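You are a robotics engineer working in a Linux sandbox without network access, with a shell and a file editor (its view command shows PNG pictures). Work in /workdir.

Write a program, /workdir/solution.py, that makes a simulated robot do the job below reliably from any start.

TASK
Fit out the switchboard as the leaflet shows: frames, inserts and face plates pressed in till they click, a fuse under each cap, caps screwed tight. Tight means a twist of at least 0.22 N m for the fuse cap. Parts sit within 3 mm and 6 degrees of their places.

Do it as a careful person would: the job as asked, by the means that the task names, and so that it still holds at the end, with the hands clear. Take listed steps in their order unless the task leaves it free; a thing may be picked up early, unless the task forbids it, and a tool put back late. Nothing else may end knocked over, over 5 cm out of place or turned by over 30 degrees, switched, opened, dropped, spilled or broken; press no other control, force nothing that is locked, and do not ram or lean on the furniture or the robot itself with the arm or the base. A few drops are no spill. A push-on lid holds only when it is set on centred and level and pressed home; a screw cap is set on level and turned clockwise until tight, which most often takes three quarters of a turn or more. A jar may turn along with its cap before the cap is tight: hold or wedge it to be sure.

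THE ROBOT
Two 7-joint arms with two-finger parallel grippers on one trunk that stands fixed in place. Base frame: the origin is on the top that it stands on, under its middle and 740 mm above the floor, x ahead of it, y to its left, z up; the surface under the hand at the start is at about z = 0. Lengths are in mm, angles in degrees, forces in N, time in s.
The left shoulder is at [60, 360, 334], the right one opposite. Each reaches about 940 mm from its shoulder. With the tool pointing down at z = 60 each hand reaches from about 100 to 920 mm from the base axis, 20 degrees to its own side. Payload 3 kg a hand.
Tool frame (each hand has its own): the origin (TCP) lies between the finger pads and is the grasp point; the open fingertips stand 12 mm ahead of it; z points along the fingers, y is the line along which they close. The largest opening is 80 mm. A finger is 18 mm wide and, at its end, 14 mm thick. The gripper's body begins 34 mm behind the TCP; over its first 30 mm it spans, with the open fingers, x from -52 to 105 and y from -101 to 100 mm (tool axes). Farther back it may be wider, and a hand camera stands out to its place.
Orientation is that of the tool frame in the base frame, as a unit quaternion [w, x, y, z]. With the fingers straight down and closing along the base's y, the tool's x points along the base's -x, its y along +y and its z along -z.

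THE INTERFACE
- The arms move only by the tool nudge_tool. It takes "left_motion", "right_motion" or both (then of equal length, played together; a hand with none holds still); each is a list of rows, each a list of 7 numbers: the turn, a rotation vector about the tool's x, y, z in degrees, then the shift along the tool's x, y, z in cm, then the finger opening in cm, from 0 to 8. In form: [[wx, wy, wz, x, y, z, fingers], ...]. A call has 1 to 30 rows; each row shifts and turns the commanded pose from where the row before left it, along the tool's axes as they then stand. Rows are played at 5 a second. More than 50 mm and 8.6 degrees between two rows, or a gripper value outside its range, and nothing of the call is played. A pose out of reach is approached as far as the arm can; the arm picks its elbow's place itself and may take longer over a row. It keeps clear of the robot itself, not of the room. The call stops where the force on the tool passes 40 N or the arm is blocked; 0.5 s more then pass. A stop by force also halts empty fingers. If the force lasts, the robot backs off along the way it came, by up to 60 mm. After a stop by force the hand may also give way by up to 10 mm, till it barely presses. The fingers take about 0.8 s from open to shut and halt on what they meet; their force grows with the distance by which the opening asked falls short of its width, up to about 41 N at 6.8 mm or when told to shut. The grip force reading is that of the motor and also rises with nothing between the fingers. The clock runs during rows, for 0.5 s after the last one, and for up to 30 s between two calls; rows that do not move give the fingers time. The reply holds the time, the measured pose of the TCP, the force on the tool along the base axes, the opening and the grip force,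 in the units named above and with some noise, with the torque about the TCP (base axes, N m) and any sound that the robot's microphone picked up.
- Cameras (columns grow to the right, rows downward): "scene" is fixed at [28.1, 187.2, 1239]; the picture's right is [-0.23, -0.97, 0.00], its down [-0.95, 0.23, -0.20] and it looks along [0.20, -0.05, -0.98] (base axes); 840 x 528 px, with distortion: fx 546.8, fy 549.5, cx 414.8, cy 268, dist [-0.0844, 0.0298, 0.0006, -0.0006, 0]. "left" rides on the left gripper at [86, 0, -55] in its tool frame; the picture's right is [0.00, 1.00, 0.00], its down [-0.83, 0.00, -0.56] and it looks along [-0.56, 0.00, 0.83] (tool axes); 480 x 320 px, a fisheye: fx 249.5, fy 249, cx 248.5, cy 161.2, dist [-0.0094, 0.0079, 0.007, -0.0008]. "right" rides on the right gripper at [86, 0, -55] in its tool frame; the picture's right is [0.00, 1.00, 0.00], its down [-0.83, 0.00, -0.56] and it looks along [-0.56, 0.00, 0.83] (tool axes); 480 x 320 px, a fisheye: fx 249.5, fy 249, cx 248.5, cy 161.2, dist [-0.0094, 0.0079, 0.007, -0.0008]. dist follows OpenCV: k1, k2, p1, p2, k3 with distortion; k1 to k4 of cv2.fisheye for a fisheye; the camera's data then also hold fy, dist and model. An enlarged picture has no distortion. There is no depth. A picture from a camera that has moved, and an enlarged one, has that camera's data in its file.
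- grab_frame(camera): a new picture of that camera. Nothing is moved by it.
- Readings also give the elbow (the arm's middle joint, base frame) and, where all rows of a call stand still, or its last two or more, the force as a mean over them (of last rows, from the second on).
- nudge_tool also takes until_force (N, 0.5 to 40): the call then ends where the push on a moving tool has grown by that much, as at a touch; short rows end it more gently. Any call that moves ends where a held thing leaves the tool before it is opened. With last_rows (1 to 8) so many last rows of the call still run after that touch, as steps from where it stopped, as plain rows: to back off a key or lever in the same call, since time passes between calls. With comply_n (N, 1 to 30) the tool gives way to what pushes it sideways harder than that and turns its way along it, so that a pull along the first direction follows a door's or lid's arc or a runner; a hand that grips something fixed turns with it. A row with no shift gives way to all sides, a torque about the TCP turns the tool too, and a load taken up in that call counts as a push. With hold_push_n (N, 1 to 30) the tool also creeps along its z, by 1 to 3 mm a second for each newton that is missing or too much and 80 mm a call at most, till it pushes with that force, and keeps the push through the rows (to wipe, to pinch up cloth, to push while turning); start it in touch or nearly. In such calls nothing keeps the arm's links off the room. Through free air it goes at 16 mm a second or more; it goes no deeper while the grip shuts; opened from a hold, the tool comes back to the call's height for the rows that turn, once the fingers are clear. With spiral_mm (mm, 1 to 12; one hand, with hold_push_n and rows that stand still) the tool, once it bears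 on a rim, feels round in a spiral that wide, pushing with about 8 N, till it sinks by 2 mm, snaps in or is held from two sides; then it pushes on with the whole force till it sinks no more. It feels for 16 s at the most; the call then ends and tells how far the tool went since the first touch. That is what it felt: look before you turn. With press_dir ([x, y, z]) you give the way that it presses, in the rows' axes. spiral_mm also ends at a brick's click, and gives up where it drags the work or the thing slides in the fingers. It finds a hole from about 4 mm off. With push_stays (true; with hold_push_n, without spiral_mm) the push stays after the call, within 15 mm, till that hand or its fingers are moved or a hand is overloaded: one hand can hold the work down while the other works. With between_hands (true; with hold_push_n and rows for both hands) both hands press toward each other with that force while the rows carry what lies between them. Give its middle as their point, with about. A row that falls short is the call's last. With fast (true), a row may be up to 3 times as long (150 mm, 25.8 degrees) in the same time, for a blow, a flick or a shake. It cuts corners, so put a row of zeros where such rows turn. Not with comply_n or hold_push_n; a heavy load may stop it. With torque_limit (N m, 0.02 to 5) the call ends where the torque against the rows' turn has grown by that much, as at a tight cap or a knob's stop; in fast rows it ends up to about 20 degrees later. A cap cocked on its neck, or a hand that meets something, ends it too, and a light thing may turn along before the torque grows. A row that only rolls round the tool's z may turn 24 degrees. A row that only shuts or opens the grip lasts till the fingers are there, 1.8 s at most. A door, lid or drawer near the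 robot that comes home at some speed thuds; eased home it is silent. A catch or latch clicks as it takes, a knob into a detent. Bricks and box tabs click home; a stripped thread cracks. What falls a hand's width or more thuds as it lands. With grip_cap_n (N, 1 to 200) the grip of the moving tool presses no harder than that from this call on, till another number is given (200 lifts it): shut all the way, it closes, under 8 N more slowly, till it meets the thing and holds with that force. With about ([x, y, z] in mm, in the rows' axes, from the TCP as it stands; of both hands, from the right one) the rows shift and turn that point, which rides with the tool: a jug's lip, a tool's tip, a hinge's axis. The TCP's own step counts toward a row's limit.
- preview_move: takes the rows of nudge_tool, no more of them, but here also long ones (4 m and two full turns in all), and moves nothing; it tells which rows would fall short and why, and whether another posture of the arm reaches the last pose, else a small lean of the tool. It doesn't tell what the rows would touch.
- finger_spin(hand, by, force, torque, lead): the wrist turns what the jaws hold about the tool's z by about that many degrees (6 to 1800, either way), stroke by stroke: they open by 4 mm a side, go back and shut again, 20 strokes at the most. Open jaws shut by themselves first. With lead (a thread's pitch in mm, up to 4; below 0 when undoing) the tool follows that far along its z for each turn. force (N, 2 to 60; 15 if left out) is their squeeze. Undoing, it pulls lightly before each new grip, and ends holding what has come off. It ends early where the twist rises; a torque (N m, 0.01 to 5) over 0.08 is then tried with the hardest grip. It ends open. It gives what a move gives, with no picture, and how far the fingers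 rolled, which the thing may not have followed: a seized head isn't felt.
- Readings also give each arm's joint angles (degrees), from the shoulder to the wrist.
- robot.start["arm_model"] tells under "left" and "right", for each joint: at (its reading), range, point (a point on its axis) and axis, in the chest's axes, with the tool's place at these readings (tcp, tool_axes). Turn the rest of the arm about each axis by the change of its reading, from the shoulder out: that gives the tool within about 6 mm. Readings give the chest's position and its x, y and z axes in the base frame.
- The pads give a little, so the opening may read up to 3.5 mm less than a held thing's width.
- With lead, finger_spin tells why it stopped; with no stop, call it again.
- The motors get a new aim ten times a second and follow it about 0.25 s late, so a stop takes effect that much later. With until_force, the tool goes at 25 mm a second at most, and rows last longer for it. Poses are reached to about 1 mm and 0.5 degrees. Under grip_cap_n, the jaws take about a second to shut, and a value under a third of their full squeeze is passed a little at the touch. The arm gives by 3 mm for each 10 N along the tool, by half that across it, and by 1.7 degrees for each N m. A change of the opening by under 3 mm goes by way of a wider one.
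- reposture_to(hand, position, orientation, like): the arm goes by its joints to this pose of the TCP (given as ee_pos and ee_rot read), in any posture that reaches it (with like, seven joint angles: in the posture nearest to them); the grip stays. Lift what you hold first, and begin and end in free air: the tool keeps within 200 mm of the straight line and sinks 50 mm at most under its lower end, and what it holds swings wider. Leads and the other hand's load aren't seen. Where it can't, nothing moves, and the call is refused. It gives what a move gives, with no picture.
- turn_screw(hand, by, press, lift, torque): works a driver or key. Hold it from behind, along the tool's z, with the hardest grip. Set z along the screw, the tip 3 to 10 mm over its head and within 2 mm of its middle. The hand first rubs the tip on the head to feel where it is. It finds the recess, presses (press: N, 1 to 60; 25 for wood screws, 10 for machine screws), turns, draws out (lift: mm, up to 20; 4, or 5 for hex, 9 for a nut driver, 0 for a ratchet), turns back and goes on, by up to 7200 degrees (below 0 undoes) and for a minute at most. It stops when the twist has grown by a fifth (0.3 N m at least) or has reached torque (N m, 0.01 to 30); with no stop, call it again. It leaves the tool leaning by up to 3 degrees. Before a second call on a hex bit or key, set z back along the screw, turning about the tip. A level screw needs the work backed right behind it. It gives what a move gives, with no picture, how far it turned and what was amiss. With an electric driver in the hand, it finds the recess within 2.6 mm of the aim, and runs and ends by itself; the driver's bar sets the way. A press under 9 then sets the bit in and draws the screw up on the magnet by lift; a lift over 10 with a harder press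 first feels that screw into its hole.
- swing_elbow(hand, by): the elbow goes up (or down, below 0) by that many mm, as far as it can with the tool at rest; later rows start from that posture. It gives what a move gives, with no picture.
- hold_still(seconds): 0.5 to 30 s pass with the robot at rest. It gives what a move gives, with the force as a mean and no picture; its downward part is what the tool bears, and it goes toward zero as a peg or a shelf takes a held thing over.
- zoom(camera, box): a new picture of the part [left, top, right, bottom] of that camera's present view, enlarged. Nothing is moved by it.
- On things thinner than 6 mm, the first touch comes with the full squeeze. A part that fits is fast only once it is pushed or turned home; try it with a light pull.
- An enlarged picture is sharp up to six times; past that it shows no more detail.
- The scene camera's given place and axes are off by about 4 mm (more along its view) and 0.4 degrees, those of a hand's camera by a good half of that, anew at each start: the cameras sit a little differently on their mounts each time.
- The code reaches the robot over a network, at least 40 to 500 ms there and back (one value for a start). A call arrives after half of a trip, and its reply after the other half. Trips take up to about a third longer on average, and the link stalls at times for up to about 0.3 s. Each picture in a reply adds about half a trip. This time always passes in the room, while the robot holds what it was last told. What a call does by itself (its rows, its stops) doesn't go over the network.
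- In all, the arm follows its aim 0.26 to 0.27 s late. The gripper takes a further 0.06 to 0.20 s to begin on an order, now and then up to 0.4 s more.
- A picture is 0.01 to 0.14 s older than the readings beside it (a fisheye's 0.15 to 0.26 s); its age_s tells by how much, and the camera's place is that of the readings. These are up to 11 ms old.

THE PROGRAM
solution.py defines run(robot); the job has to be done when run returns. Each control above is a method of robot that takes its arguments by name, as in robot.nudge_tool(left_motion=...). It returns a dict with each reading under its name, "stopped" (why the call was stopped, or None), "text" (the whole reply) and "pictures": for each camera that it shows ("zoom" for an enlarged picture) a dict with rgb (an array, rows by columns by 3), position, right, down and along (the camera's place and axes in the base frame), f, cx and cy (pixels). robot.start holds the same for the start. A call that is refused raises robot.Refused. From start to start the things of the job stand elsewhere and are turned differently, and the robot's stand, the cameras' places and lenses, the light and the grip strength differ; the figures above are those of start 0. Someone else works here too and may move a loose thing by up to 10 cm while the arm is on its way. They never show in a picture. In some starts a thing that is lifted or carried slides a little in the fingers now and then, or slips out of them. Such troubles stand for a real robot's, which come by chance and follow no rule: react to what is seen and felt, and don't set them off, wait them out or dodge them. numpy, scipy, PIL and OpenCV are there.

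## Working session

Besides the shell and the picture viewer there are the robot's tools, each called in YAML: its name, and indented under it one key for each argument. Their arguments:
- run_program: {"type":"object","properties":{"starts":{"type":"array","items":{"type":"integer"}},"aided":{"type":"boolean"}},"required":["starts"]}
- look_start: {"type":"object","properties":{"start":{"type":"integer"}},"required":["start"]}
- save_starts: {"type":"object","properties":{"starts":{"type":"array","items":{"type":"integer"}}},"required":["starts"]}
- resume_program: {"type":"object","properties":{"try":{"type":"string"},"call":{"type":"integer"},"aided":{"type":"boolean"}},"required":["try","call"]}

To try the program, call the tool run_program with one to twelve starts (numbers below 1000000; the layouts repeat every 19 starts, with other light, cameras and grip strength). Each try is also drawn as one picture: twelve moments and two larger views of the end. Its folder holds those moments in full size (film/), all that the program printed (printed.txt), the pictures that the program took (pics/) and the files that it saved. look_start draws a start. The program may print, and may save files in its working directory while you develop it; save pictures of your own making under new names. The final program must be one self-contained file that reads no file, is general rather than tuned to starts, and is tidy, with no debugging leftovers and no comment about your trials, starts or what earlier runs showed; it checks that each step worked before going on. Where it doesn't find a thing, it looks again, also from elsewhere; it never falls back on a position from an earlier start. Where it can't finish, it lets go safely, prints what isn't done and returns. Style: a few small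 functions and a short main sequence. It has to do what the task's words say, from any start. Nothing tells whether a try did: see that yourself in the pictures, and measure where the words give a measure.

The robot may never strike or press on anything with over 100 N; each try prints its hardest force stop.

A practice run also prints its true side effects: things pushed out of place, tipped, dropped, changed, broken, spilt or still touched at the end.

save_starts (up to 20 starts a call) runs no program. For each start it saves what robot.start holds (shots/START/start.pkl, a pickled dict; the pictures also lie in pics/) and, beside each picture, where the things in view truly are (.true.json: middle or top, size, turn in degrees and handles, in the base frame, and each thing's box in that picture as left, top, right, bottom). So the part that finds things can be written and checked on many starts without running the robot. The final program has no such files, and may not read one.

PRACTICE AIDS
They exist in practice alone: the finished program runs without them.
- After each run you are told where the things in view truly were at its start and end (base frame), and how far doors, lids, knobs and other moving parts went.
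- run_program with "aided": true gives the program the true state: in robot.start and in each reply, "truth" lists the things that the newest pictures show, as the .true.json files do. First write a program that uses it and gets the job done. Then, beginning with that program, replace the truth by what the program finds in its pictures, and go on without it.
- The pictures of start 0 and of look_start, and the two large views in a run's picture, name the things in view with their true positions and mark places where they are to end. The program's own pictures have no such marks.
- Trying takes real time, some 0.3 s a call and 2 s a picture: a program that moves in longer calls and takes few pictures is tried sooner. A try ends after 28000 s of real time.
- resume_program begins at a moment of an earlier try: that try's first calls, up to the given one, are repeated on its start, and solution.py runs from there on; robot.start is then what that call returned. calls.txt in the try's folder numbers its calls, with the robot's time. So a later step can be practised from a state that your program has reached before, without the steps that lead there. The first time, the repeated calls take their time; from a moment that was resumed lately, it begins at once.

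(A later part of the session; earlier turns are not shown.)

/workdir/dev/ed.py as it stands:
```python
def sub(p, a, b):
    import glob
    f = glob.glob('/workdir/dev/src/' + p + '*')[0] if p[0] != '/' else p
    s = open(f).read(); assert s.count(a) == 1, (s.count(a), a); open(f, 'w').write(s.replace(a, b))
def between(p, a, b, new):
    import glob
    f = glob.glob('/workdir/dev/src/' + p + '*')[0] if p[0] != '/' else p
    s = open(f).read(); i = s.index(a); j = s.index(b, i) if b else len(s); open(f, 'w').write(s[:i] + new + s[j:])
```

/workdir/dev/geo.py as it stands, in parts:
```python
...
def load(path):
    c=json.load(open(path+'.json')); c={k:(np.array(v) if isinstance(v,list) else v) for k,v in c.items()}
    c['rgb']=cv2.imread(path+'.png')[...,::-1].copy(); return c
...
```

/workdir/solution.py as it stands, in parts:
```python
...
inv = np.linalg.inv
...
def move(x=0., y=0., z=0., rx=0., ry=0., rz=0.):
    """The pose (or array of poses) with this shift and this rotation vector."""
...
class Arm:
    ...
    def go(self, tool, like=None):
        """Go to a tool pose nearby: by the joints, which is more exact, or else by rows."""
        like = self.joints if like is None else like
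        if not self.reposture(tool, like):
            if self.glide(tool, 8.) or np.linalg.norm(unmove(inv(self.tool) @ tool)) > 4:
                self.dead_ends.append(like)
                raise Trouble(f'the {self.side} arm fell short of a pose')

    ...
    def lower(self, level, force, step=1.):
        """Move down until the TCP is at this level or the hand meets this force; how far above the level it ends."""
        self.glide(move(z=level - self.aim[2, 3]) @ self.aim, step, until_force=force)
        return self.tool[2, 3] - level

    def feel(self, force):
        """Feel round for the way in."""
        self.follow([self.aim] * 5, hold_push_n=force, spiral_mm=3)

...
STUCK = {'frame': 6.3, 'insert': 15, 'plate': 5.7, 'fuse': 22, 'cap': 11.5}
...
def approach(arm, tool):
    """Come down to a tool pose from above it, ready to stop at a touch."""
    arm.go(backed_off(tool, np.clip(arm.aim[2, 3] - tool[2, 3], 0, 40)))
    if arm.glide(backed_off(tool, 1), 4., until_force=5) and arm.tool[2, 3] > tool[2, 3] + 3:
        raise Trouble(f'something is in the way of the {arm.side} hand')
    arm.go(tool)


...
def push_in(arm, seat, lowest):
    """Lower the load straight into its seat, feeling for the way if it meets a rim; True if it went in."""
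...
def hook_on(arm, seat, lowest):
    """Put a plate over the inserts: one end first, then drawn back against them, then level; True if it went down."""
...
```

run_program:
  starts: [152,153,155,156,158,160,161,162,164,168,170,183]

```text
start 152: the program ran to its end; ended at 1583 s after 879 calls; force stops 0; side effects: none; picture: runs/049_start152/film.png
truly, at the start (base frame, mm): cartridge fuse middle [517.0, -231.0, 18.0], turned 101.0 degrees; cartridge fuse middle [274.0, -172.0, 18.0], turned -87.0 degrees; black mounting frame middle [250.0, 412.0, 7.0], turned -38.0 degrees; socket insert middle [562.0, -157.0, 13.0], turned 114.0 degrees; socket insert middle [221.0, -299.0, 13.0], turned -170.0 degrees; socket insert middle [422.0, -400.0, 13.0], turned -153.0 degrees; face plate middle [483.0, 332.0, 5.0], turned -94.0 degrees; switch insert middle [187.0, -23.0, 13.0], turned 157.0 degrees; pilot lamp middle [650.0, -224.0, 13.0], turned 125.0 degrees; switch insert middle [168.0, -232.0, 13.0], turned -172.0 degrees; face plate middle [464.0, 471.0, 5.0], turned -90.0 degrees; green mounting frame middle [144.0, 177.0, 7.0], turned 60.0 degrees; blank insert middle [210.0, 58.0, 13.0], turned -42.0 degrees; bell push middle [132.0, -120.0, 13.0], turned -77.0 degrees; blank insert middle [327.0, -150.0, 13.0], turned -104.0 degrees; face plate middle [467.0, 643.0, 5.0], turned 5.0 degrees
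truly, at the end (base frame, mm): cartridge fuse middle [303.0, -37.0, 42.0], turned 101.0 degrees; black mounting frame middle [340.0, 228.0, 51.0], turned -90.0 degrees; socket insert middle [364.0, 228.0, 52.0], turned 90.0 degrees; socket insert middle [340.0, 228.0, 52.0], turned 90.0 degrees; socket insert middle [316.0, 228.0, 52.0], turned -90.0 degrees; face plate middle [340.0, 228.0, 57.0], turned 90.0 degrees; switch insert middle [364.0, 142.0, 52.0], turned 90.0 degrees; pilot lamp middle [340.0, 142.0, 52.0], turned -90.0 degrees; switch insert middle [316.0, 142.0, 52.0], turned 90.0 degrees; face plate middle [340.0, 142.0, 57.0], turned -90.0 degrees; blank insert middle [364.0, 56.0, 52.0], turned -90.0 degrees; bell push middle [340.0, 56.0, 52.0], turned -90.0 degrees; blank insert middle [316.0, 56.0, 52.0], turned -90.0 degrees; face plate middle [340.0, 56.0, 57.0], turned -90.0 degrees; fuse cap middle [302.0, -36.0, 49.0], turned -111.0 degrees; fuse cap middle [378.0, -36.0, 49.0], turned 175.0 degrees
fitted 19 calls 879 sim 1582.8 real 1251 cpu 97 rss 505

start 153: the program ran to its end; ended at 1965 s after 937 calls; force stops 0; side effects: none; picture: runs/049_start153/film.png
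truly, at the start (base frame, mm): cartridge fuse middle [370.0, 10.0, 6.0], turned 90.0 degrees; cartridge fuse middle [254.0, 118.0, 18.0], turned 147.0 degrees; black mounting frame middle [161.0, 197.0, 7.0], turned 117.0 degrees; socket insert middle [305.0, -102.0, 13.0], turned 166.0 degrees; socket insert middle [509.0, 63.0, 13.0], turned 142.0 degrees; face plate middle [512.0, 179.0, 5.0], turned -2.0 degrees; grey mounting frame middle [289.0, 724.0, 7.0], turned 52.0 degrees; switch insert middle [81.0, -211.0, 13.0], turned -30.0 degrees; pilot lamp middle [555.0, -115.0, 13.0], turned 52.0 degrees; switch insert middle [454.0, -187.0, 13.0], turned 174.0 degrees; face plate middle [383.0, 487.0, 5.0], turned -89.0 degrees; green mounting frame middle [619.0, 530.0, 7.0], turned -10.0 degrees; blank insert middle [387.0, -259.0, 13.0], turned 176.0 degrees; bell push middle [75.0, -73.0, 13.0], turned 48.0 degrees; blank insert middle [202.0, -311.0, 13.0], turned 97.0 degrees; face plate middle [435.0, 723.0, 5.0], turned -50.0 degrees
truly, at the end (base frame, mm): cartridge fuse middle [301.0, 64.0, 42.0], turned 11.0 degrees; cartridge fuse middle [377.0, 64.0, 42.0], turned 146.0 degrees; black mounting frame middle [340.0, 328.0, 51.0], turned 90.0 degrees; socket insert middle [340.0, 328.0, 52.0], turned -90.0 degrees; socket insert middle [316.0, 328.0, 52.0], turned 90.0 degrees; socket insert middle [364.0, 328.0, 52.0], turned 90.0 degrees; face plate middle [340.0, 328.0, 57.0], turned 90.0 degrees; grey mounting frame middle [340.0, 242.0, 51.0], turned 90.0 degrees; switch insert middle [316.0, 242.0, 52.0], turned -90.0 degrees; pilot lamp middle [340.0, 242.0, 52.0], turned 90.0 degrees; switch insert middle [364.0, 242.0, 52.0], turned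 -89.0 degrees; face plate middle [340.0, 242.0, 57.0], turned 90.0 degrees; green mounting frame middle [340.0, 156.0, 51.0], turned -90.0 degrees; blank insert middle [364.0, 156.0, 52.0], turned -89.0 degrees; bell push middle [340.0, 156.0, 52.0], turned 90.0 degrees; blank insert middle [316.0, 156.0, 52.0], turned 90.0 degrees
fitted 19 calls 937 sim 1964.6 real 1460 cpu 89 rss 496

start 155: the program ran to its end; ended at 1902 s after 1008 calls; force stops 0; side effects: none; picture: runs/049_start155/film.png
truly, at the start (base frame, mm): cartridge fuse middle [429.0, -231.0, 18.0], turned 2.0 degrees; cartridge fuse middle [340.0, -136.0, 18.0], turned -106.0 degrees; black mounting frame middle [-17.0, 507.0, 7.0], turned 166.0 degrees; socket insert middle [103.0, 36.0, 13.0], turned -15.0 degrees; socket insert middle [139.0, 147.0, 13.0], turned -131.0 degrees; socket insert middle [461.0, 98.0, 13.0], turned 39.0 degrees; face plate middle [464.0, 481.0, 5.0], turned -99.0 degrees; grey mounting frame middle [245.0, 668.0, 7.0], turned 5.0 degrees; switch insert middle [356.0, -43.0, 13.0], turned -111.0 degrees; pilot lamp middle [176.0, 230.0, 13.0], turned -46.0 degrees; switch insert middle [234.0, -46.0, 13.0], turned -166.0 degrees; face plate middle [290.0, 848.0, 5.0], turned 61.0 degrees; green mounting frame middle [201.0, 521.0, 7.0], turned -73.0 degrees; blank insert middle [439.0, 323.0, 13.0], turned 54.0 degrees; bell push middle [190.0, 34.0, 13.0], turned 2.0 degrees; blank insert middle [351.0, -219.0, 13.0], turned -9.0 degrees
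truly, at the end (base frame, mm): cartridge fuse middle [252.0, 114.0, 42.0], turned 47.0 degrees; cartridge fuse middle [328.0, 113.0, 42.0], turned -62.0 degrees; socket insert middle [266.0, 378.0, 52.0], turned -90.0 degrees; socket insert middle [314.0, 378.0, 52.0], turned -90.0 degrees; socket insert middle [290.0, 378.0, 52.0], turned 91.0 degrees; face plate middle [290.0, 378.0, 57.0], turned -90.0 degrees; grey mounting frame middle [290.0, 292.0, 51.0], turned 90.0 degrees; switch insert middle [314.0, 292.0, 52.0], turned -90.0 degrees; pilot lamp middle [290.0, 292.0, 52.0], turned -90.0 degrees; switch insert middle [266.0, 292.0, 52.0], turned -90.0 degrees; face plate middle [290.0, 292.0, 57.0], turned 90.0 degrees; green mounting frame middle [290.0, 206.0, 51.0], turned -90.0 degrees; blank insert middle [314.0, 206.0, 52.0], turned 90.0 degrees; bell push middle [290.0, 206.0, 52.0], turned 89.0 degrees; blank insert middle [266.0, 206.0, 52.0], turned 90.0 degrees; face plate middle [290.0, 206.0, 57.0], turned -90.0 degrees
fitted 19 calls 1005 sim 1901.5 real 1463 cpu 123 rss 488

start 156: the program ran to its end; ended at 1854 s after 859 calls; force stops 0; side effects: none; picture: runs/049_start156/film.png
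truly, at the start (base frame, mm): cartridge fuse middle [451.0, -87.0, 18.0], turned -139.0 degrees; cartridge fuse middle [454.0, -18.0, 18.0], turned 71.0 degrees; black mounting frame middle [341.0, 191.0, 7.0], turned -157.0 degrees; socket insert middle [423.0, -536.0, 13.0], turned -77.0 degrees; socket insert middle [102.0, -202.0, 13.0], turned 0.0 degrees; socket insert middle [485.0, -249.0, 13.0], turned -140.0 degrees; face plate middle [527.0, 130.0, 5.0], turned -83.0 degrees; grey mounting frame middle [238.0, 385.0, 7.0], turned -130.0 degrees; switch insert middle [369.0, -631.0, 13.0], turned -129.0 degrees; pilot lamp middle [249.0, -311.0, 13.0], turned -164.0 degrees; switch insert middle [301.0, -628.0, 13.0], turned -46.0 degrees; face plate middle [465.0, 231.0, 5.0], turned -90.0 degrees; green mounting frame middle [162.0, 197.0, 7.0], turned 23.0 degrees; blank insert middle [570.0, -549.0, 13.0], turned -102.0 degrees; blank insert middle [512.0, -137.0, 13.0], turned 39.0 degrees; face plate middle [570.0, 366.0, 5.0], turned 132.0 degrees
truly, at the end (base frame, mm): cartridge fuse middle [378.0, -235.0, 42.0], turned -142.0 degrees; cartridge fuse middle [302.0, -235.0, 42.0], turned 71.0 degrees; black mounting frame middle [340.0, 28.0, 51.0], turned -90.0 degrees; socket insert middle [316.0, 28.0, 52.0], turned 90.0 degrees; socket insert middle [340.0, 28.0, 52.0], turned -90.0 degrees; socket insert middle [364.0, 28.0, 52.0], turned -90.0 degrees; face plate middle [340.0, 28.0, 57.0], turned -90.0 degrees; switch insert middle [316.0, -58.0, 52.0], turned -90.0 degrees; pilot lamp middle [340.0, -58.0, 52.0], turned 90.0 degrees; switch insert middle [364.0, -58.0, 52.0], turned 90.0 degrees; face plate middle [340.0, -58.0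, 57.0], turned -90.0 degrees; blank insert middle [316.0, -144.0, 52.0], turned -90.0 degrees; bell push middle [340.0, -144.0, 52.0], turned 91.0 degrees; blank insert middle [364.0, -144.0, 52.0], turned 90.0 degrees; face plate middle [340.0, -144.0, 57.0], turned 90.0 degrees; fuse cap middle [302.0, -236.0, 49.0], turned 136.0 degrees
fitted 19 calls 859 sim 1853.8 real 1325 cpu 83 rss 482

start 158: the program ran to its end; ended at 1806 s after 925 calls; force stops 1, the hardest at 40 N; side effects: none; picture: runs/049_start158/film.png
truly, at the start (base frame, mm): cartridge fuse middle [138.0, 30.0, 18.0], turned -133.0 degrees; cartridge fuse middle [467.0, 183.0, 18.0], turned -11.0 degrees; black mounting frame middle [269.0, 752.0, 7.0], turned 93.0 degrees; socket insert middle [643.0, -91.0, 13.0], turned -163.0 degrees; socket insert middle [148.0, 84.0, 13.0], turned -130.0 degrees; socket insert middle [551.0, -79.0, 13.0], turned 86.0 degrees; face plate middle [487.0, 437.0, 5.0], turned -91.0 degrees; grey mounting frame middle [131.0, 545.0, 7.0], turned -21.0 degrees; switch insert middle [234.0, -3.0, 13.0], turned -48.0 degrees; pilot lamp middle [505.0, -274.0, 13.0], turned -27.0 degrees; switch insert middle [282.0, -138.0, 13.0], turned 166.0 degrees; face plate middle [350.0, 587.0, 5.0], turned -126.0 degrees; green mounting frame middle [347.0, 444.0, 7.0], turned 111.0 degrees; blank insert middle [396.0, -165.0, 13.0], turned -161.0 degrees; bell push middle [120.0, -97.0, 13.0], turned -126.0 degrees; blank insert middle [227.0, 126.0, 13.0], turned -75.0 degrees
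truly, at the end (base frame, mm): cartridge fuse middle [302.0, 64.0, 42.0], turned -88.0 degrees; cartridge fuse middle [378.0, 64.0, 42.0], turned -11.0 degrees; black mounting frame middle [340.0, 328.0, 51.0], turned -90.0 degrees; socket insert middle [316.0, 328.0, 52.0], turned 90.0 degrees; socket insert middle [364.0, 328.0, 52.0], turned -90.0 degrees; socket insert middle [340.0, 328.0, 52.0], turned 90.0 degrees; face plate middle [340.0, 328.0, 57.0], turned 90.0 degrees; grey mounting frame middle [340.0, 242.0, 51.0], turned -90.0 degrees; switch insert middle [364.0, 242.0, 52.0], turned 90.0 degrees; pilot lamp middle [340.0, 242.0, 52.0], turned 89.0 degrees; switch insert middle [316.0, 242.0, 52.0], turned -90.0 degrees; face plate middle [340.0, 242.0, 57.0], turned -90.0 degrees; green mounting frame middle [340.0, 156.0, 51.0], turned 90.0 degrees; blank insert middle [316.0, 156.0, 52.0], turned -90.0 degrees; bell push middle [340.0, 156.0, 52.0], turned -91.0 degrees; blank insert middle [364.0, 156.0, 52.0], turned -90.0 degrees
fitted 19 calls 925 sim 1805.5 real 1350 cpu 86 rss 489

start 160: the program ran to its end; ended at 1613 s after 884 calls; force stops 1, the hardest at 40 N; side effects: none; picture: runs/049_start160/film.png
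truly, at the start (base frame, mm): cartridge fuse middle [578.0, -195.0, 18.0], turned -81.0 degrees; black mounting frame middle [320.0, 596.0, 7.0], turned -5.0 degrees; socket insert middle [181.0, 75.0, 13.0], turned 157.0 degrees; socket insert middle [411.0, -140.0, 13.0], turned -120.0 degrees; socket insert middle [500.0, -127.0, 13.0], turned -91.0 degrees; face plate middle [502.0, 374.0, 5.0], turned -87.0 degrees; grey mounting frame middle [73.0, 545.0, 7.0], turned -20.0 degrees; switch insert middle [591.0, -17.0, 13.0], turned -71.0 degrees; pilot lamp middle [347.0, -225.0, 13.0], turned 60.0 degrees; switch insert middle [179.0, -46.0, 13.0], turned -175.0 degrees; face plate middle [487.0, 518.0, 5.0], turned -80.0 degrees; green mounting frame middle [288.0, 471.0, 7.0], turned 59.0 degrees; blank insert middle [468.0, 116.0, 13.0], turned 140.0 degrees; bell push middle [604.0, -106.0, 13.0], turned -103.0 degrees; blank insert middle [254.0, -87.0, 13.0], turned -36.0 degrees; face plate middle [475.0, 653.0, 5.0], turned -170.0 degrees
truly, at the end (base frame, mm): cartridge fuse middle [302.0, 64.0, 42.0], turned -62.0 degrees; cartridge fuse middle [377.0, 64.0, 42.0], turned -36.0 degrees; black mounting frame middle [340.0, 328.0, 51.0], turned -90.0 degrees; socket insert middle [364.0, 328.0, 52.0], turned 90.0 degrees; socket insert middle [340.0, 328.0, 52.0], turned -90.0 degrees; socket insert middle [316.0, 328.0, 52.0], turned -90.0 degrees; face plate middle [340.0, 328.0, 57.0], turned -90.0 degrees; grey mounting frame middle [340.0, 242.0, 51.0], turned -90.0 degrees; switch insert middle [316.0, 242.0, 52.0], turned -90.0 degrees; pilot lamp middle [340.0, 242.0, 52.0], turned 90.0 degrees; switch insert middle [364.0, 242.0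, 52.0], turned -90.0 degrees; face plate middle [340.0, 242.0, 57.0], turned -90.0 degrees; green mounting frame middle [340.0, 156.0, 51.0], turned -90.0 degrees; blank insert middle [364.0, 156.0, 52.0], turned 90.0 degrees; bell push middle [340.0, 156.0, 52.0], turned -91.0 degrees; blank insert middle [316.0, 156.0, 52.0], turned 89.0 degrees
fitted 19 calls 884 sim 1612.5 real 1270 cpu 85 rss 489

start 161: the program ran to its end; ended at 1854 s after 914 calls; force stops 0; side effects: none; picture: runs/049_start161/film.png
truly, at the start (base frame, mm): cartridge fuse middle [470.0, -163.0, 18.0], turned 37.0 degrees; cartridge fuse middle [471.0, -254.0, 18.0], turned -7.0 degrees; black mounting frame middle [349.0, 78.0, 7.0], turned -69.0 degrees; socket insert middle [245.0, -453.0, 13.0], turned -107.0 degrees; socket insert middle [180.0, -573.0, 13.0], turned -59.0 degrees; socket insert middle [461.0, -603.0, 13.0], turned 102.0 degrees; face plate middle [497.0, -40.0, 5.0], turned -176.0 degrees; grey mounting frame middle [163.0, 5.0, 7.0], turned -24.0 degrees; switch insert middle [224.0, -248.0, 13.0], turned 144.0 degrees; pilot lamp middle [186.0, -151.0, 13.0], turned 128.0 degrees; switch insert middle [624.0, -554.0, 13.0], turned -179.0 degrees; face plate middle [535.0, 132.0, 5.0], turned 123.0 degrees; green mounting frame middle [105.0, 219.0, 7.0], turned -42.0 degrees; blank insert middle [255.0, -681.0, 13.0], turned -66.0 degrees; bell push middle [163.0, -236.0, 13.0], turned -90.0 degrees; blank insert middle [391.0, -713.0, 13.0], turned 170.0 degrees
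truly, at the end (base frame, mm): cartridge fuse middle [302.0, -336.0, 42.0], turned -8.0 degrees; cartridge fuse middle [378.0, -336.0, 42.0], turned -8.0 degrees; black mounting frame middle [340.0, -72.0, 51.0], turned -90.0 degrees; socket insert middle [316.0, -72.0, 52.0], turned 90.0 degrees; socket insert middle [364.0, -72.0, 52.0], turned -90.0 degrees; socket insert middle [340.0, -72.0, 52.0], turned -91.0 degrees; face plate middle [340.0, -72.0, 57.0], turned 90.0 degrees; switch insert middle [364.0, -158.0, 52.0], turned 90.0 degrees; pilot lamp middle [340.0, -158.0, 52.0], turned 90.0 degrees; switch insert middle [316.0, -158.0, 52.0], turned 90.0 degrees; face plate middle [340.0, -158.0, 57.0], turned 90.0 degrees; green mounting frame middle [340.0, -244.0, 51.0], turned 90.0 degrees; blank insert middle [364.0, -244.0, 52.0], turned -89.0 degrees; bell push middle [340.0, -244.0, 52.0], turned -90.0 degrees; blank insert middle [316.0, -244.0, 52.0], turned 90.0 degrees; face plate middle [340.0, -244.0, 57.0], turned 90.0 degrees
fitted 19 calls 913 sim 1854.2 real 1436 cpu 93 rss 493

start 162: the program ran to its end; ended at 1629 s after 885 calls; force stops 0; side effects: none; picture: runs/049_start162/film.png
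truly, at the start (base frame, mm): cartridge fuse middle [551.0, -194.0, 18.0], turned -24.0 degrees; cartridge fuse middle [489.0, -166.0, 18.0], turned -28.0 degrees; black mounting frame middle [219.0, 480.0, 7.0], turned 7.0 degrees; socket insert middle [140.0, 92.0, 13.0], turned -89.0 degrees; socket insert middle [408.0, -220.0, 13.0], turned -59.0 degrees; socket insert middle [558.0, -86.0, 13.0], turned -171.0 degrees; face plate middle [495.0, 423.0, 5.0], turned -99.0 degrees; grey mounting frame middle [250.0, 779.0, 7.0], turned -27.0 degrees; switch insert middle [504.0, 142.0, 13.0], turned 3.0 degrees; pilot lamp middle [239.0, 266.0, 13.0], turned -75.0 degrees; switch insert middle [312.0, -103.0, 13.0], turned -46.0 degrees; face plate middle [516.0, 523.0, 5.0], turned -91.0 degrees; green mounting frame middle [305.0, 620.0, 7.0], turned 36.0 degrees; blank insert middle [376.0, -327.0, 13.0], turned -103.0 degrees; bell push middle [126.0, -156.0, 13.0], turned 62.0 degrees; blank insert middle [185.0, -45.0, 13.0], turned 87.0 degrees
truly, at the end (base frame, mm): cartridge fuse middle [302.0, 64.0, 42.0], turned 20.0 degrees; cartridge fuse middle [379.0, 64.0, 42.0], turned 16.0 degrees; black mounting frame middle [340.0, 328.0, 51.0], turned -90.0 degrees; socket insert middle [364.0, 328.0, 52.0], turned -90.0 degrees; socket insert middle [340.0, 328.0, 52.0], turned -90.0 degrees; face plate middle [340.0, 328.0, 57.0], turned 90.0 degrees; grey mounting frame middle [340.0, 242.0, 51.0], turned 90.0 degrees; switch insert middle [364.0, 242.0, 52.0], turned 90.0 degrees; pilot lamp middle [340.0, 242.0, 52.0], turned -90.0 degrees; switch insert middle [316.0, 242.0, 52.0], turned -90.0 degrees; face plate middle [340.0, 242.0, 57.0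], turned -90.0 degrees; green mounting frame middle [340.0, 156.0, 51.0], turned -90.0 degrees; blank insert middle [316.0, 156.0, 52.0], turned -90.0 degrees; bell push middle [340.0, 156.0, 52.0], turned 90.0 degrees; blank insert middle [364.0, 156.0, 52.0], turned 90.0 degrees; face plate middle [340.0, 156.0, 57.0], turned -90.0 degrees
fitted 19 calls 885 sim 1629.3 real 1270 cpu 78 rss 502

start 164: the program ran to its end; ended at 2352 s after 1146 calls; force stops 2, the hardest at 40 N; side effects: none; picture: runs/049_start164/film.png
truly, at the start (base frame, mm): cartridge fuse middle [475.0, 198.0, 18.0], turned -135.0 degrees; cartridge fuse middle [398.0, 243.0, 18.0], turned -155.0 degrees; black mounting frame middle [205.0, 447.0, 7.0], turned 39.0 degrees; socket insert middle [111.0, 39.0, 13.0], turned -161.0 degrees; socket insert middle [500.0, -212.0, 13.0], turned 175.0 degrees; socket insert middle [441.0, 132.0, 13.0], turned 32.0 degrees; face plate middle [411.0, 372.0, 5.0], turned -119.0 degrees; switch insert middle [398.0, -184.0, 13.0], turned -73.0 degrees; pilot lamp middle [235.0, -115.0, 13.0], turned 62.0 degrees; switch insert middle [489.0, -330.0, 13.0], turned -144.0 degrees; face plate middle [558.0, 472.0, 5.0], turned -90.0 degrees; green mounting frame middle [82.0, 223.0, 7.0], turned -9.0 degrees; blank insert middle [83.0, -32.0, 13.0], turned 45.0 degrees; bell push middle [147.0, -181.0, 13.0], turned 19.0 degrees; blank insert middle [186.0, 127.0, 13.0], turned 165.0 degrees; face plate middle [608.0, 591.0, 5.0], turned 65.0 degrees
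truly, at the end (base frame, mm): cartridge fuse middle [327.0, 14.0, 42.0], turned 179.0 degrees; cartridge fuse middle [252.0, 13.0, 42.0], turned 160.0 degrees; black mounting frame middle [290.0, 278.0, 51.0], turned 90.0 degrees; socket insert middle [290.0, 278.0, 52.0], turned 90.0 degrees; socket insert middle [266.0, 278.0, 52.0], turned -90.0 degrees; socket insert middle [314.0, 278.0, 52.0], turned 90.0 degrees; face plate middle [290.0, 278.0, 57.0], turned 90.0 degrees; switch insert middle [314.0, 192.0, 52.0], turned -90.0 degrees; pilot lamp middle [290.0, 192.0, 52.0], turned 91.0 degrees; switch insert middle [266.0, 192.0, 52.0], turned -90.0 degrees; face plate middle [290.0, 192.0, 57.0], turned -90.0 degrees; blank insert middle [266.0, 106.0, 52.0], turned 90.0 degrees; bell push middle [290.0, 106.0, 52.0], turned 91.0 degrees; blank insert middle [314.0, 106.0, 52.0], turned 90.0 degrees; face plate middle [290.0, 106.0, 57.0], turned 90.0 degrees; fuse cap middle [252.0, 14.0, 49.0], turned -18.0 degrees
fitted 19 calls 1146 sim 2352.0 real 1698 cpu 158 rss 521

start 168: the program ran to its end; ended at 1682 s after 939 calls; force stops 0; side effects: none; picture: runs/049_start168/film.png
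truly, at the start (base frame, mm): cartridge fuse middle [266.0, -445.0, 18.0], turned -22.0 degrees; cartridge fuse middle [448.0, -129.0, 18.0], turned 66.0 degrees; black mounting frame middle [413.0, 336.0, 7.0], turned 122.0 degrees; socket insert middle [193.0, -284.0, 13.0], turned -157.0 degrees; socket insert middle [383.0, -753.0, 13.0], turned -50.0 degrees; socket insert middle [553.0, -708.0, 13.0], turned -137.0 degrees; face plate middle [464.0, 35.0, 5.0], turned -93.0 degrees; grey mounting frame middle [302.0, 112.0, 7.0], turned -170.0 degrees; switch insert middle [152.0, -649.0, 13.0], turned 12.0 degrees; pilot lamp middle [405.0, -548.0, 13.0], turned -99.0 degrees; switch insert middle [200.0, -422.0, 13.0], turned -172.0 degrees; face plate middle [426.0, 183.0, 5.0], turned -88.0 degrees; green mounting frame middle [152.0, 107.0, 7.0], turned -97.0 degrees; blank insert middle [500.0, -238.0, 13.0], turned -103.0 degrees; bell push middle [287.0, -677.0, 13.0], turned -86.0 degrees; blank insert middle [568.0, -545.0, 13.0], turned -136.0 degrees
truly, at the end (base frame, mm): cartridge fuse middle [302.0, -337.0, 42.0], turned 143.0 degrees; cartridge fuse middle [378.0, -336.0, 42.0], turned 67.0 degrees; black mounting frame middle [340.0, -72.0, 51.0], turned 90.0 degrees; socket insert middle [364.0, -72.0, 52.0], turned 90.0 degrees; socket insert middle [316.0, -72.0, 52.0], turned 90.0 degrees; socket insert middle [340.0, -72.0, 52.0], turned -89.0 degrees; face plate middle [340.0, -72.0, 57.0], turned -89.0 degrees; grey mounting frame middle [340.0, -158.0, 51.0], turned -90.0 degrees; switch insert middle [316.0, -158.0, 52.0], turned 90.0 degrees; pilot lamp middle [340.0, -158.0, 52.0], turned -91.0 degrees; switch insert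 middle [364.0, -158.0, 52.0], turned -90.0 degrees; face plate middle [340.0, -158.0, 57.0], turned -90.0 degrees; blank insert middle [364.0, -244.0, 52.0], turned -90.0 degrees; bell push middle [340.0, -244.0, 52.0], turned 90.0 degrees; blank insert middle [316.0, -244.0, 52.0], turned 90.0 degrees; face plate middle [340.0, -244.0, 57.0], turned 90.0 degrees
fitted 19 calls 939 sim 1682.2 real 1383 cpu 110 rss 477

start 170: the program ran to its end; ended at 1932 s after 1053 calls; force stops 1, the hardest at 40 N; side effects: none; picture: runs/049_start170/film.png
truly, at the start (base frame, mm): cartridge fuse middle [219.0, 64.0, 18.0], turned -100.0 degrees; cartridge fuse middle [445.0, -233.0, 18.0], turned 5.0 degrees; black mounting frame middle [178.0, 251.0, 7.0], turned -168.0 degrees; socket insert middle [162.0, 123.0, 13.0], turned 21.0 degrees; socket insert middle [620.0, -40.0, 13.0], turned 69.0 degrees; socket insert middle [387.0, -120.0, 13.0], turned -137.0 degrees; face plate middle [95.0, 565.0, 5.0], turned 180.0 degrees; grey mounting frame middle [349.0, 700.0, 7.0], turned 136.0 degrees; switch insert middle [73.0, -106.0, 13.0], turned -93.0 degrees; pilot lamp middle [281.0, -112.0, 13.0], turned -147.0 degrees; face plate middle [485.0, 588.0, 5.0], turned 13.0 degrees; green mounting frame middle [354.0, 481.0, 7.0], turned 110.0 degrees; blank insert middle [307.0, -177.0, 13.0], turned -97.0 degrees; bell push middle [264.0, -60.0, 13.0], turned -4.0 degrees; blank insert middle [86.0, -34.0, 13.0], turned 29.0 degrees; face plate middle [536.0, 763.0, 5.0], turned -97.0 degrees
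truly, at the end (base frame, mm): cartridge fuse middle [379.0, 64.0, 42.0], turned -100.0 degrees; cartridge fuse middle [301.0, 64.0, 42.0], turned 53.0 degrees; black mounting frame middle [340.0, 328.0, 51.0], turned -90.0 degrees; socket insert middle [364.0, 328.0, 52.0], turned 90.0 degrees; socket insert middle [340.0, 328.0, 52.0], turned -90.0 degrees; face plate middle [340.0, 328.0, 57.0], turned 90.0 degrees; grey mounting frame middle [340.0, 242.0, 51.0], turned 90.0 degrees; switch insert middle [316.0, 242.0, 52.0], turned -90.0 degrees; pilot lamp middle [340.0, 242.0, 52.0], turned -90.0 degrees; switch insert middle [364.0, 242.0, 52.0], turned 90.0 degrees; face plate middle [340.0, 242.0, 57.0], turned -90.0 degrees; green mounting frame middle [340.0, 156.0, 51.0], turned 90.0 degrees; blank insert middle [364.0, 156.0, 52.0], turned -90.0 degrees; bell push middle [340.0, 156.0, 52.0], turned 90.0 degrees; blank insert middle [316.0, 156.0, 52.0], turned 91.0 degrees; face plate middle [340.0, 156.0, 57.0], turned -90.0 degrees
fitted 19 calls 1053 sim 1932.0 real 1543 cpu 155 rss 579

start 183: the program ran to its end; ended at 1849 s after 1035 calls; force stops 0; side effects: none; picture: runs/049_start183/film.png
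truly, at the start (base frame, mm): cartridge fuse middle [475.0, 198.0, 18.0], turned -135.0 degrees; cartridge fuse middle [398.0, 243.0, 18.0], turned -155.0 degrees; black mounting frame middle [205.0, 447.0, 7.0], turned 39.0 degrees; socket insert middle [111.0, 39.0, 13.0], turned -161.0 degrees; socket insert middle [500.0, -212.0, 13.0], turned 175.0 degrees; socket insert middle [441.0, 132.0, 13.0], turned 32.0 degrees; face plate middle [411.0, 372.0, 5.0], turned -119.0 degrees; grey mounting frame middle [96.0, 625.0, 7.0], turned 98.0 degrees; switch insert middle [398.0, -184.0, 13.0], turned -73.0 degrees; pilot lamp middle [235.0, -115.0, 13.0], turned 62.0 degrees; switch insert middle [489.0, -330.0, 13.0], turned -144.0 degrees; face plate middle [558.0, 472.0, 5.0], turned -90.0 degrees; green mounting frame middle [82.0, 223.0, 7.0], turned -9.0 degrees; blank insert middle [83.0, -32.0, 13.0], turned 45.0 degrees; bell push middle [147.0, -181.0, 13.0], turned 19.0 degrees; blank insert middle [186.0, 127.0, 13.0], turned 165.0 degrees
truly, at the end (base frame, mm): cartridge fuse middle [328.0, 14.0, 42.0], turned 179.0 degrees; cartridge fuse middle [253.0, 14.0, 42.0], turned 161.0 degrees; black mounting frame middle [290.0, 278.0, 51.0], turned -90.0 degrees; socket insert middle [290.0, 278.0, 52.0], turned 90.0 degrees; socket insert middle [266.0, 278.0, 52.0], turned -90.0 degrees; socket insert middle [314.0, 278.0, 52.0], turned 90.0 degrees; face plate middle [290.0, 278.0, 57.0], turned -90.0 degrees; switch insert middle [314.0, 192.0, 52.0], turned -90.0 degrees; pilot lamp middle [290.0, 192.0, 52.0], turned 90.0 degrees; switch insert middle [266.0, 192.0, 52.0], turned -90.0 degrees; face plate middle [290.0, 192.0, 57.0],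 turned -90.0 degrees; blank insert middle [266.0, 106.0, 52.0], turned -90.0 degrees; bell push middle [290.0, 106.0, 52.0], turned 90.0 degrees; blank insert middle [314.0, 106.0, 52.0], turned -90.0 degrees; face plate middle [290.0, 106.0, 57.0], turned -90.0 degrees; fuse cap middle [252.0, 14.0, 49.0], turned 28.0 degrees
fitted 19 calls 1035 sim 1848.9 real 1453 cpu 130 rss 514
```

```bash
cd /workdir; cp -r dev/src dev/src_049; for d in runs/049_*; do echo "== $d"; grep -E "PRINT|DRAG|passed its" $d/log.txt | grep -v "does not fit" | cut -c1-150 | head -30; grep -c "rose to the" $d/log.txt; done; grep -h -o -E "heard: .*" runs/04[89]_*/log.txt | sort | uniq -c; for s in 164 183; do grep -A12 "found green frame \[8" runs/049_start$s/log.txt | cut -c1-150| head -14; done
```

```text
== runs/049_start152
[ 73  127.8] PRINT the black frame is not where it was seen; trying again
2
== runs/049_start153
[248  469.2] PRINT the socket is not where it was seen; trying again
2
== runs/049_start155
[ 69  125.6] PRINT the left arm fell short of a pose; trying again
2
== runs/049_start156
[301  586.0] PRINT the switch is not where it was seen; trying again
2
== runs/049_start158
[910 1764.4]     nudge_ l until_=6 rel [-0.5 -0.6 17.8] F [0.3, -0.5, 0.5] w 8.2 row 27: F passed its limit at 40 N
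2
== runs/049_start160
[138  237.4] PRINT what looked like a grey frame is a black frame; trying again
[485  808.1] PRINT something is in the way of the left hand; trying again
[881 1606.8]     nudge_ l until_=6 rel [-0.3  0.4 17.8] F [-0.3, 0.8, 0.0] w 7.9 row 24: F passed its limit at 40 N
2
== runs/049_start161
2
== runs/049_start162
[299  492.4] PRINT the switch is not where it was seen; trying again
2
== runs/049_start164
[ 67  128.6] PRINT the black frame is not where it was seen; trying again
[348  657.0] PRINT what looked like a switch is a blank; trying again
[597 1123.8] PRINT the blank does not go in; trying again
[742 1403.3] PRINT the plate slipped out of the fingers; trying again
[770 1462.5] PRINT the plate slipped out of the fingers; trying again
[1131 2310.2]     nudge_ l until_=6 rel [ 0.1 -0.1 17.8] F [1.1, -0.8, -0.7] w 8.3 row 27: F passed its limit at 40 N
[1143 2345.5]     nudge_ l until_=6 rel [-0.1 -0.6 17.8] F [-0.3, -0.2, 0.1] w 7.3 row 25: F passed its limit at 40 N
2
== runs/049_start168
[730 1182.3] PRINT the fuse does not go in; trying again
2
== runs/049_start170
[277  452.4] PRINT the socket slipped out of the fingers; trying again
[674 1114.3] PRINT the plate slipped out of the fingers; trying again
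[707 1181.6] PRINT the plate slipped out of the fingers; trying again
[830 1401.4] PRINT the plate slipped out of the fingers; trying again
[1050 1925.7]     nudge_ l until_=6 rel [ 0.1  0.4 18. ] F [0.1, -0.8, 0.2] w 7.2 row 26: F passed its limit at 40 N
2
== runs/049_start183
[347  561.4] PRINT what looked like a switch is a blank; trying again
[781 1261.5] PRINT the plate slipped out of the fingers; trying again
2
    360 heard: snap
      2 heard: thud
```

```bash
cd /workdir; dev/log 049_start160 120 200 'nudge|repost' | cut -c1-200 | head -50; grep -h "found \(grey\|black\) frame" runs/04[789]_*/log.txt | sed 's/.*found //; s/\[.*score//' | tr -d '[]' | awk '{print $1, $6}' | sort -k1,1 -k2,2n | awk '{a[$1]=a[$1]" "$2} END{for(k in a) print k, a[k]}'
```

```text
121 plan down cpu 0.3 [3. 34. 43. 130. 31. 30. 58.]
125 measure grey frame [0.23 -0.18 -0. 0.01 -0.03 -0.11] sup 0.77
130 set down [370. -65. 0. -0. -0. 45.] 
133 look 370 -65 [371. -63. 352.]
133 found grey frame [370. -67. 0. 0. 0. 44.5] score 0.67 [-0.33 -0.13 0.26 1.1 0.01]
133 grasp right cost 7 w 28.3 34 ready z [-0. -0. -1.] hover 55 [36. 13. 6. 151. -5. 16. -88.] cpu 0.2
138 measure grey frame [2.66 7.69 0. 0. 0. 0.47] sup 0.57
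138 PRINT what looked like a grey frame is a black frame; trying again
142 look 0 543 [1. 542. 422.]
145 look 440 -138 [442. -136. 422.]
147 look 338 -85 [339. -84. 352.]
147 found grey frame [338. -86. 0. 0. 0. 45.5] score 0.61 [-0.34 -0.12 0.26 0.84 nan]
147 grasp right cost 7 w 28.3 34 ready z [-0. -0. -1.] hover 55 [37. 10. 6. 157. -5. 13. -88.] cpu 0.2
152 measure grey frame [-0.24 -0.9 0. 0. 0. -0.] sup 0.84
160 measure grey frame [0.35 -0.07 0. 0. -0.04 -0.09] sup 0.62
160 seat [-0.76 -1.37 -0.01 0.07 0. 0.31] level 58.8
166 STEP green frame (0, -86, 44) rss 353
178 look 289 472 [289. 472. 352.]
178 found green frame [289. 472. 0. 0. 0. 149.1] score 0.69 [-0.22 -0.67 -0.14 0.2 nan]
178 grasp left cost 17 w 28.3 34 ready z [-0. 0. -1.] hover 27.5 [13. 10. -19. 170. 78. 3. -24.] cpu 0.2
182 measure green frame [0. -0.67 -0. 0. 0. -0.5] sup 0.76
191 measure green frame [1.69 0.67 -0. 0.01 0.07 -0.03] sup 0.72
191 seat [0.2 -0.33 0.02 -0.02 -0.01 0.07] level 58.8
197 STEP socket (24.5, 86, 39) rss 353
grey  0.09 0.21 0.21 0.24 0.24 0.25 0.25 0.26 0.26 0.26 0.26 0.27 0.27 0.27 0.28 0.29 0.29 0.29 0.29 0.29 0.3 0.3 0.3 0.3 0.3 0.3 0.3 0.3 0.3 0.31 0.31 0.31 0.31 0.31 0.31 0.31 0.31 0.31 0.31 0.31 0.31 0.31 0.32 0.32 0.32 0.32 0.32 0.32 0.33 0.33 0.33 0.34 0.34 0.34 0.34 0.35 0.36 0.37 0.38 0.4 0.4 0.41
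black  -0.68 -0.61 -0.58 -0.57 -0.56 -0.56 -0.55 -0.55 -0.55 -0.55 -0.55 -0.55 -0.55 -0.54 -0.54 -0.54 -0.53 -0.53 -0.53 -0.53 -0.52 -0.52 -0.52 -0.52 -0.51 -0.51 -0.51 -0.51 -0.5 -0.5 -0.5 -0.5 -0.5 -0.5 -0.5 -0.49 -0.49 -0.49 -0.49 -0.49 -0.49 -0.48 -0.48 -0.47 -0.47 -0.46 -0.46 -0.45 -0.45 -0.43 -0.43 -0.41 -0.41 -0.4 -0.4 -0.4 -0.4 -0.4 -0.37 -0.37 -0.33 -0.22
```

```bash
cd /workdir; dev/log 049_start164 570 612 colour | cut -c1-190 | head -44; echo; dev/log 049_start168 705 745 | cut -c1-190 | head -40
```

```text
572 measure blank [-3.48 1.14 0. 0.01 -0. -0.04] sup 0.36
572 measure blank [-0.35 0.11 10.98 -0.01 1.33 0.07] sup 0.73
572 measure blank [1.55 -0.21 4.82 0.01 26.98 0.06] sup 0.62
572 seat [-0.05 -0.03 -0.02 -0.01 -0. 0.33] level 68.1
574 nudge_ l until_=5 rel [0.4 0.4 20.2] F [0.2, 0.6, 1.0] w 44.0 row 4: F changed by as much as was
575 repost l rel [1.1 0.2 19.6] F [0.6, -0.6, 5.1] w 44.0 
576 repost l rel [3.1 0.1 17.3] F [3.8, -0.6, 12.4] w 44.0 
577 nudge_ l spiral=3 rel [5.1 -0.8 15.2] F [1.0, 3.0, 1.3] w 44.0 row 5: it sank and bears again, or went: [1.7, -0.6, -1.9]
578 nudge_ l until_=8 rel [5.7 -0.7 14.7] F [0.3, 0.1, 0.4] w 44.0 row 3: F changed by as much as was
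581 measure blank [-1.84 1.33 -0. 0. -0.02 -0.01] sup 0.39
581 measure blank [-0.04 1.5 -1.23 0.02 -4.32 -0.11] sup 0.63
581 seat [-0.13 0.38 -0. 0. 0.03 0.2] level 67.2
583 nudge_ l until_=5 rel [0.7 0.4 19.1] F [-0.2, -0.7, 1.1] w 44.0 
584 repost l rel [1. 0.4 18.8] F [0.0, 0.5, 1.6] w 44.0 
585 repost l rel [2.3 -0.2 17.6] F [1.8, 0.5, 13.0] w 44.0 
586 nudge_ l spiral=3 rel [1.6 0.6 17.7] F [0.5, -2.5, 1.5] w 44.0 row 5: it sank and bears again, or went: [-1.0, 0.7, 0.6]
587 nudge_ l until_=8 rel [2.5 0.3 17.4] F [1.5, -1.1, 1.5] w 44.0 row 4: F changed by as much as was
590 measure blank [-0.56 1.58 0. 0.02 -0. -0.1] sup 0.51
590 seat [-0.18 0.2 -0.04 0.01 0.04 0.22] level 67.1
592 nudge_ l until_=5 rel [0.5 -0.4 18.8] F [0.8, 0.4, 0.1] w 44.0 
593 repost l rel [1. -0.3 18.2] F [0.0, 0.2, 2.4] w 44.0 
594 repost l rel [1.5 -0.5 17.2] F [1.7, 1.7, 10.9] w 44.0 
595 nudge_ l spiral=3 rel [2.7 0.6 17.3] F [0.5, -1.5, 1.7] w 44.0 row 5: it sank and bears again, or went: [0.7, 1.2, 0.1]
596 nudge_ l until_=8 rel [3.3 0.7 17.1] F [0.0, -0.4, 1.7] w 44.0 row 4: F changed by as much as was
597 PRINT the blank does not go in; trying again
597 plan down cpu 0.3 [24. 29. 25. 119. -32. 57. -198.]
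600 measure blank [-0.1 -0.8 -0. 0.02 0. -0.17] sup 0.55
602 nudge_ l until_=4 [429.8, -3.0, 33.9] F [-1.1, 0.0, 2.8] w 44.0 row 9: F changed by as much as was
603 nudge_ l until_=3 [429.9, -3.1, 33.9] F [-0.4, -0.2, 0.7] w 44.0 row 3: F changed by as much as was
605 set down [430. -0. 0. -0. -0. -90.] UNSURE
605 RECOVER blank [430. -0. 0. -0. -0. -90.]

708 measure fuse [-0.48 1.02 0. 0.01 0. 0.] sup 0.67
708 seat [-0.92 0.68 0.01 0.03 0.01 0.12] level 59.7
710 nudge_ l until_=5 rel [-0.1 0.1 25.1] F [0.2, 0.6, -0.7] w 10.7 
711 repost l rel [0. 0.1 24.5] F [-0.2, -0.1, 0.5] w 10.7 
712 repost l rel [-0.4 0.3 21.2] F [0.2, 1.3, 2.1] w 10.7 
713 nudge_ l until_=8 rel [-0.5 0.5 21.] F [-1.8, 1.2, 1.0] w 10.7 row 4: F changed by as much as was
716 measure fuse [-0.32 1.07 0. 0.01 -0. -0.] sup 0.67
716 seat [-0.99 0.77 0.02 0.03 0.03 -0.01] level 59.7
718 nudge_ l until_=5 rel [0.1 0. 25.4] F [-0.1, 0.7, 0.9] w 10.7 
719 repost l rel [-0.2 -0.1 24.3] F [-0.2, 0.1, -0.4] w 10.7 
720 repost l rel [0. -0.1 21.7] F [0.0, 0.8, 1.9] w 10.7 
721 nudge_ l until_=8 rel [-0.1 0.2 21.3] F [-0.8, 0.8, -0.3] w 10.7 row 4: F changed by as much as was
724 measure fuse [-0.53 1.08 0. 0.01 -0. -0.] sup 0.66
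724 seat [-0.93 0.58 0.01 0.02 0. 0.17] level 59.7
726 nudge_ l until_=5 rel [-0. -0. 25.8] F [-0.1, -0.5, 0.2] w 10.7 
727 repost l rel [0.1 -0. 24.3] F [0.0, 0.6, -0.4] w 10.7 
728 repost l rel [0.1 -0. 21.6] F [0.1, 2.5, 2.2] w 10.7 
729 nudge_ l until_=8 rel [0.1 0.1 21.5] F [0.3, 0.6, 0.7] w 10.7 row 5: F changed by as much as was
730 PRINT the fuse does not go in; trying again
730 plan down cpu 0.9 [52. 22. 25. 134. -19. 28. -42.]
733 measure fuse [-0.48 0.87 0. 0. -0. 0.] sup 0.60
735 nudge_ l until_=4 [159.7, -144.9, 40.4] F [0.8, -0.8, -0.6] w 10.7 
736 nudge_ l until_=3 [159.3, -145.2, 35.9] F [0.7, 0.1, -0.5] w 10.7 row 7: F changed by as much as was
738 set down [160. -145. 0. 0. 0. 45.] 
740 found fuse [449. -129. 0. 0. 0. 0.] score 0.86 [-0.23 -0.08 0.49 0.51 nan]
740 grasp left cost 3 w 12 24 ready z [0. -0. -1.] hover 55 [46. 33. 6. 110. -5. 37. -125.] cpu 0.7
743 measure fuse [0.63 0.39 -0. -0. 0. 0.] sup 0.77
745 nudge_ l until_=5 [450.1, -128.7, 36.5] F [0.0, 0.0, -0.1] w 23.8 
```

```bash
cd /workdir; PYTHONPATH=dev python - <<'E'
from ed import *
between('i', 'def push_in(', 'def hook_on(', '''def push_in(arm, seat, lowest):
    """Lower the load straight into its seat, feeling for the way if it meets a rim; True if it went in."""
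    stuck, tool = STUCK[arm.load.kind], seat @ inv(arm.load.pose)

    def sinks():
        arm.lower(tool[2, 3] + lowest - 4, 8, 1.5)
        return arm.tool[2, 3] - tool[2, 3] < max(min(stuck - 2.5, 8), lowest + 1.5)

    approach(arm, move(z=max(stuck, lowest) + 2.5) @ tool)
    if lowest < stuck - 2:
        arm.go(move(z=stuck - 2) @ tool)
        if arm.force[2] <= 3 and sinks():
            return True
        arm.feel(8)
    return sinks()


''')
E
dev/build final; tail -22 solution.py; grep -c "DEV TAIL\|pickle\|open(" solution.py
```

```text
1783 solution.py
            free_hands([arm], room, [room.board.pose @ move(z=100)])
    if arm.load:
        arm.lower(0, 4, 8)
        arm.let_go()
    free_hands([arm], room, [])
    arm.park()


def run(robot):
    room, steps = Room(), list(STEPS)
    left, right = arms = Arm(robot, 'left', room), Arm(robot, 'right', room)
    left.other, right.other = right, left
    try:
        survey(arms, room)
        while steps:
            do_step(arms, room, *steps[0])
            steps.pop(0)
    except Exception as why:
        print(f'Stopped: {why}. Not fitted: {", ".join(name for name, _ in steps)}.')
    for arm in arms:
        with suppress(Trouble, robot.Refused):
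            withdraw(arm, room)
0
```

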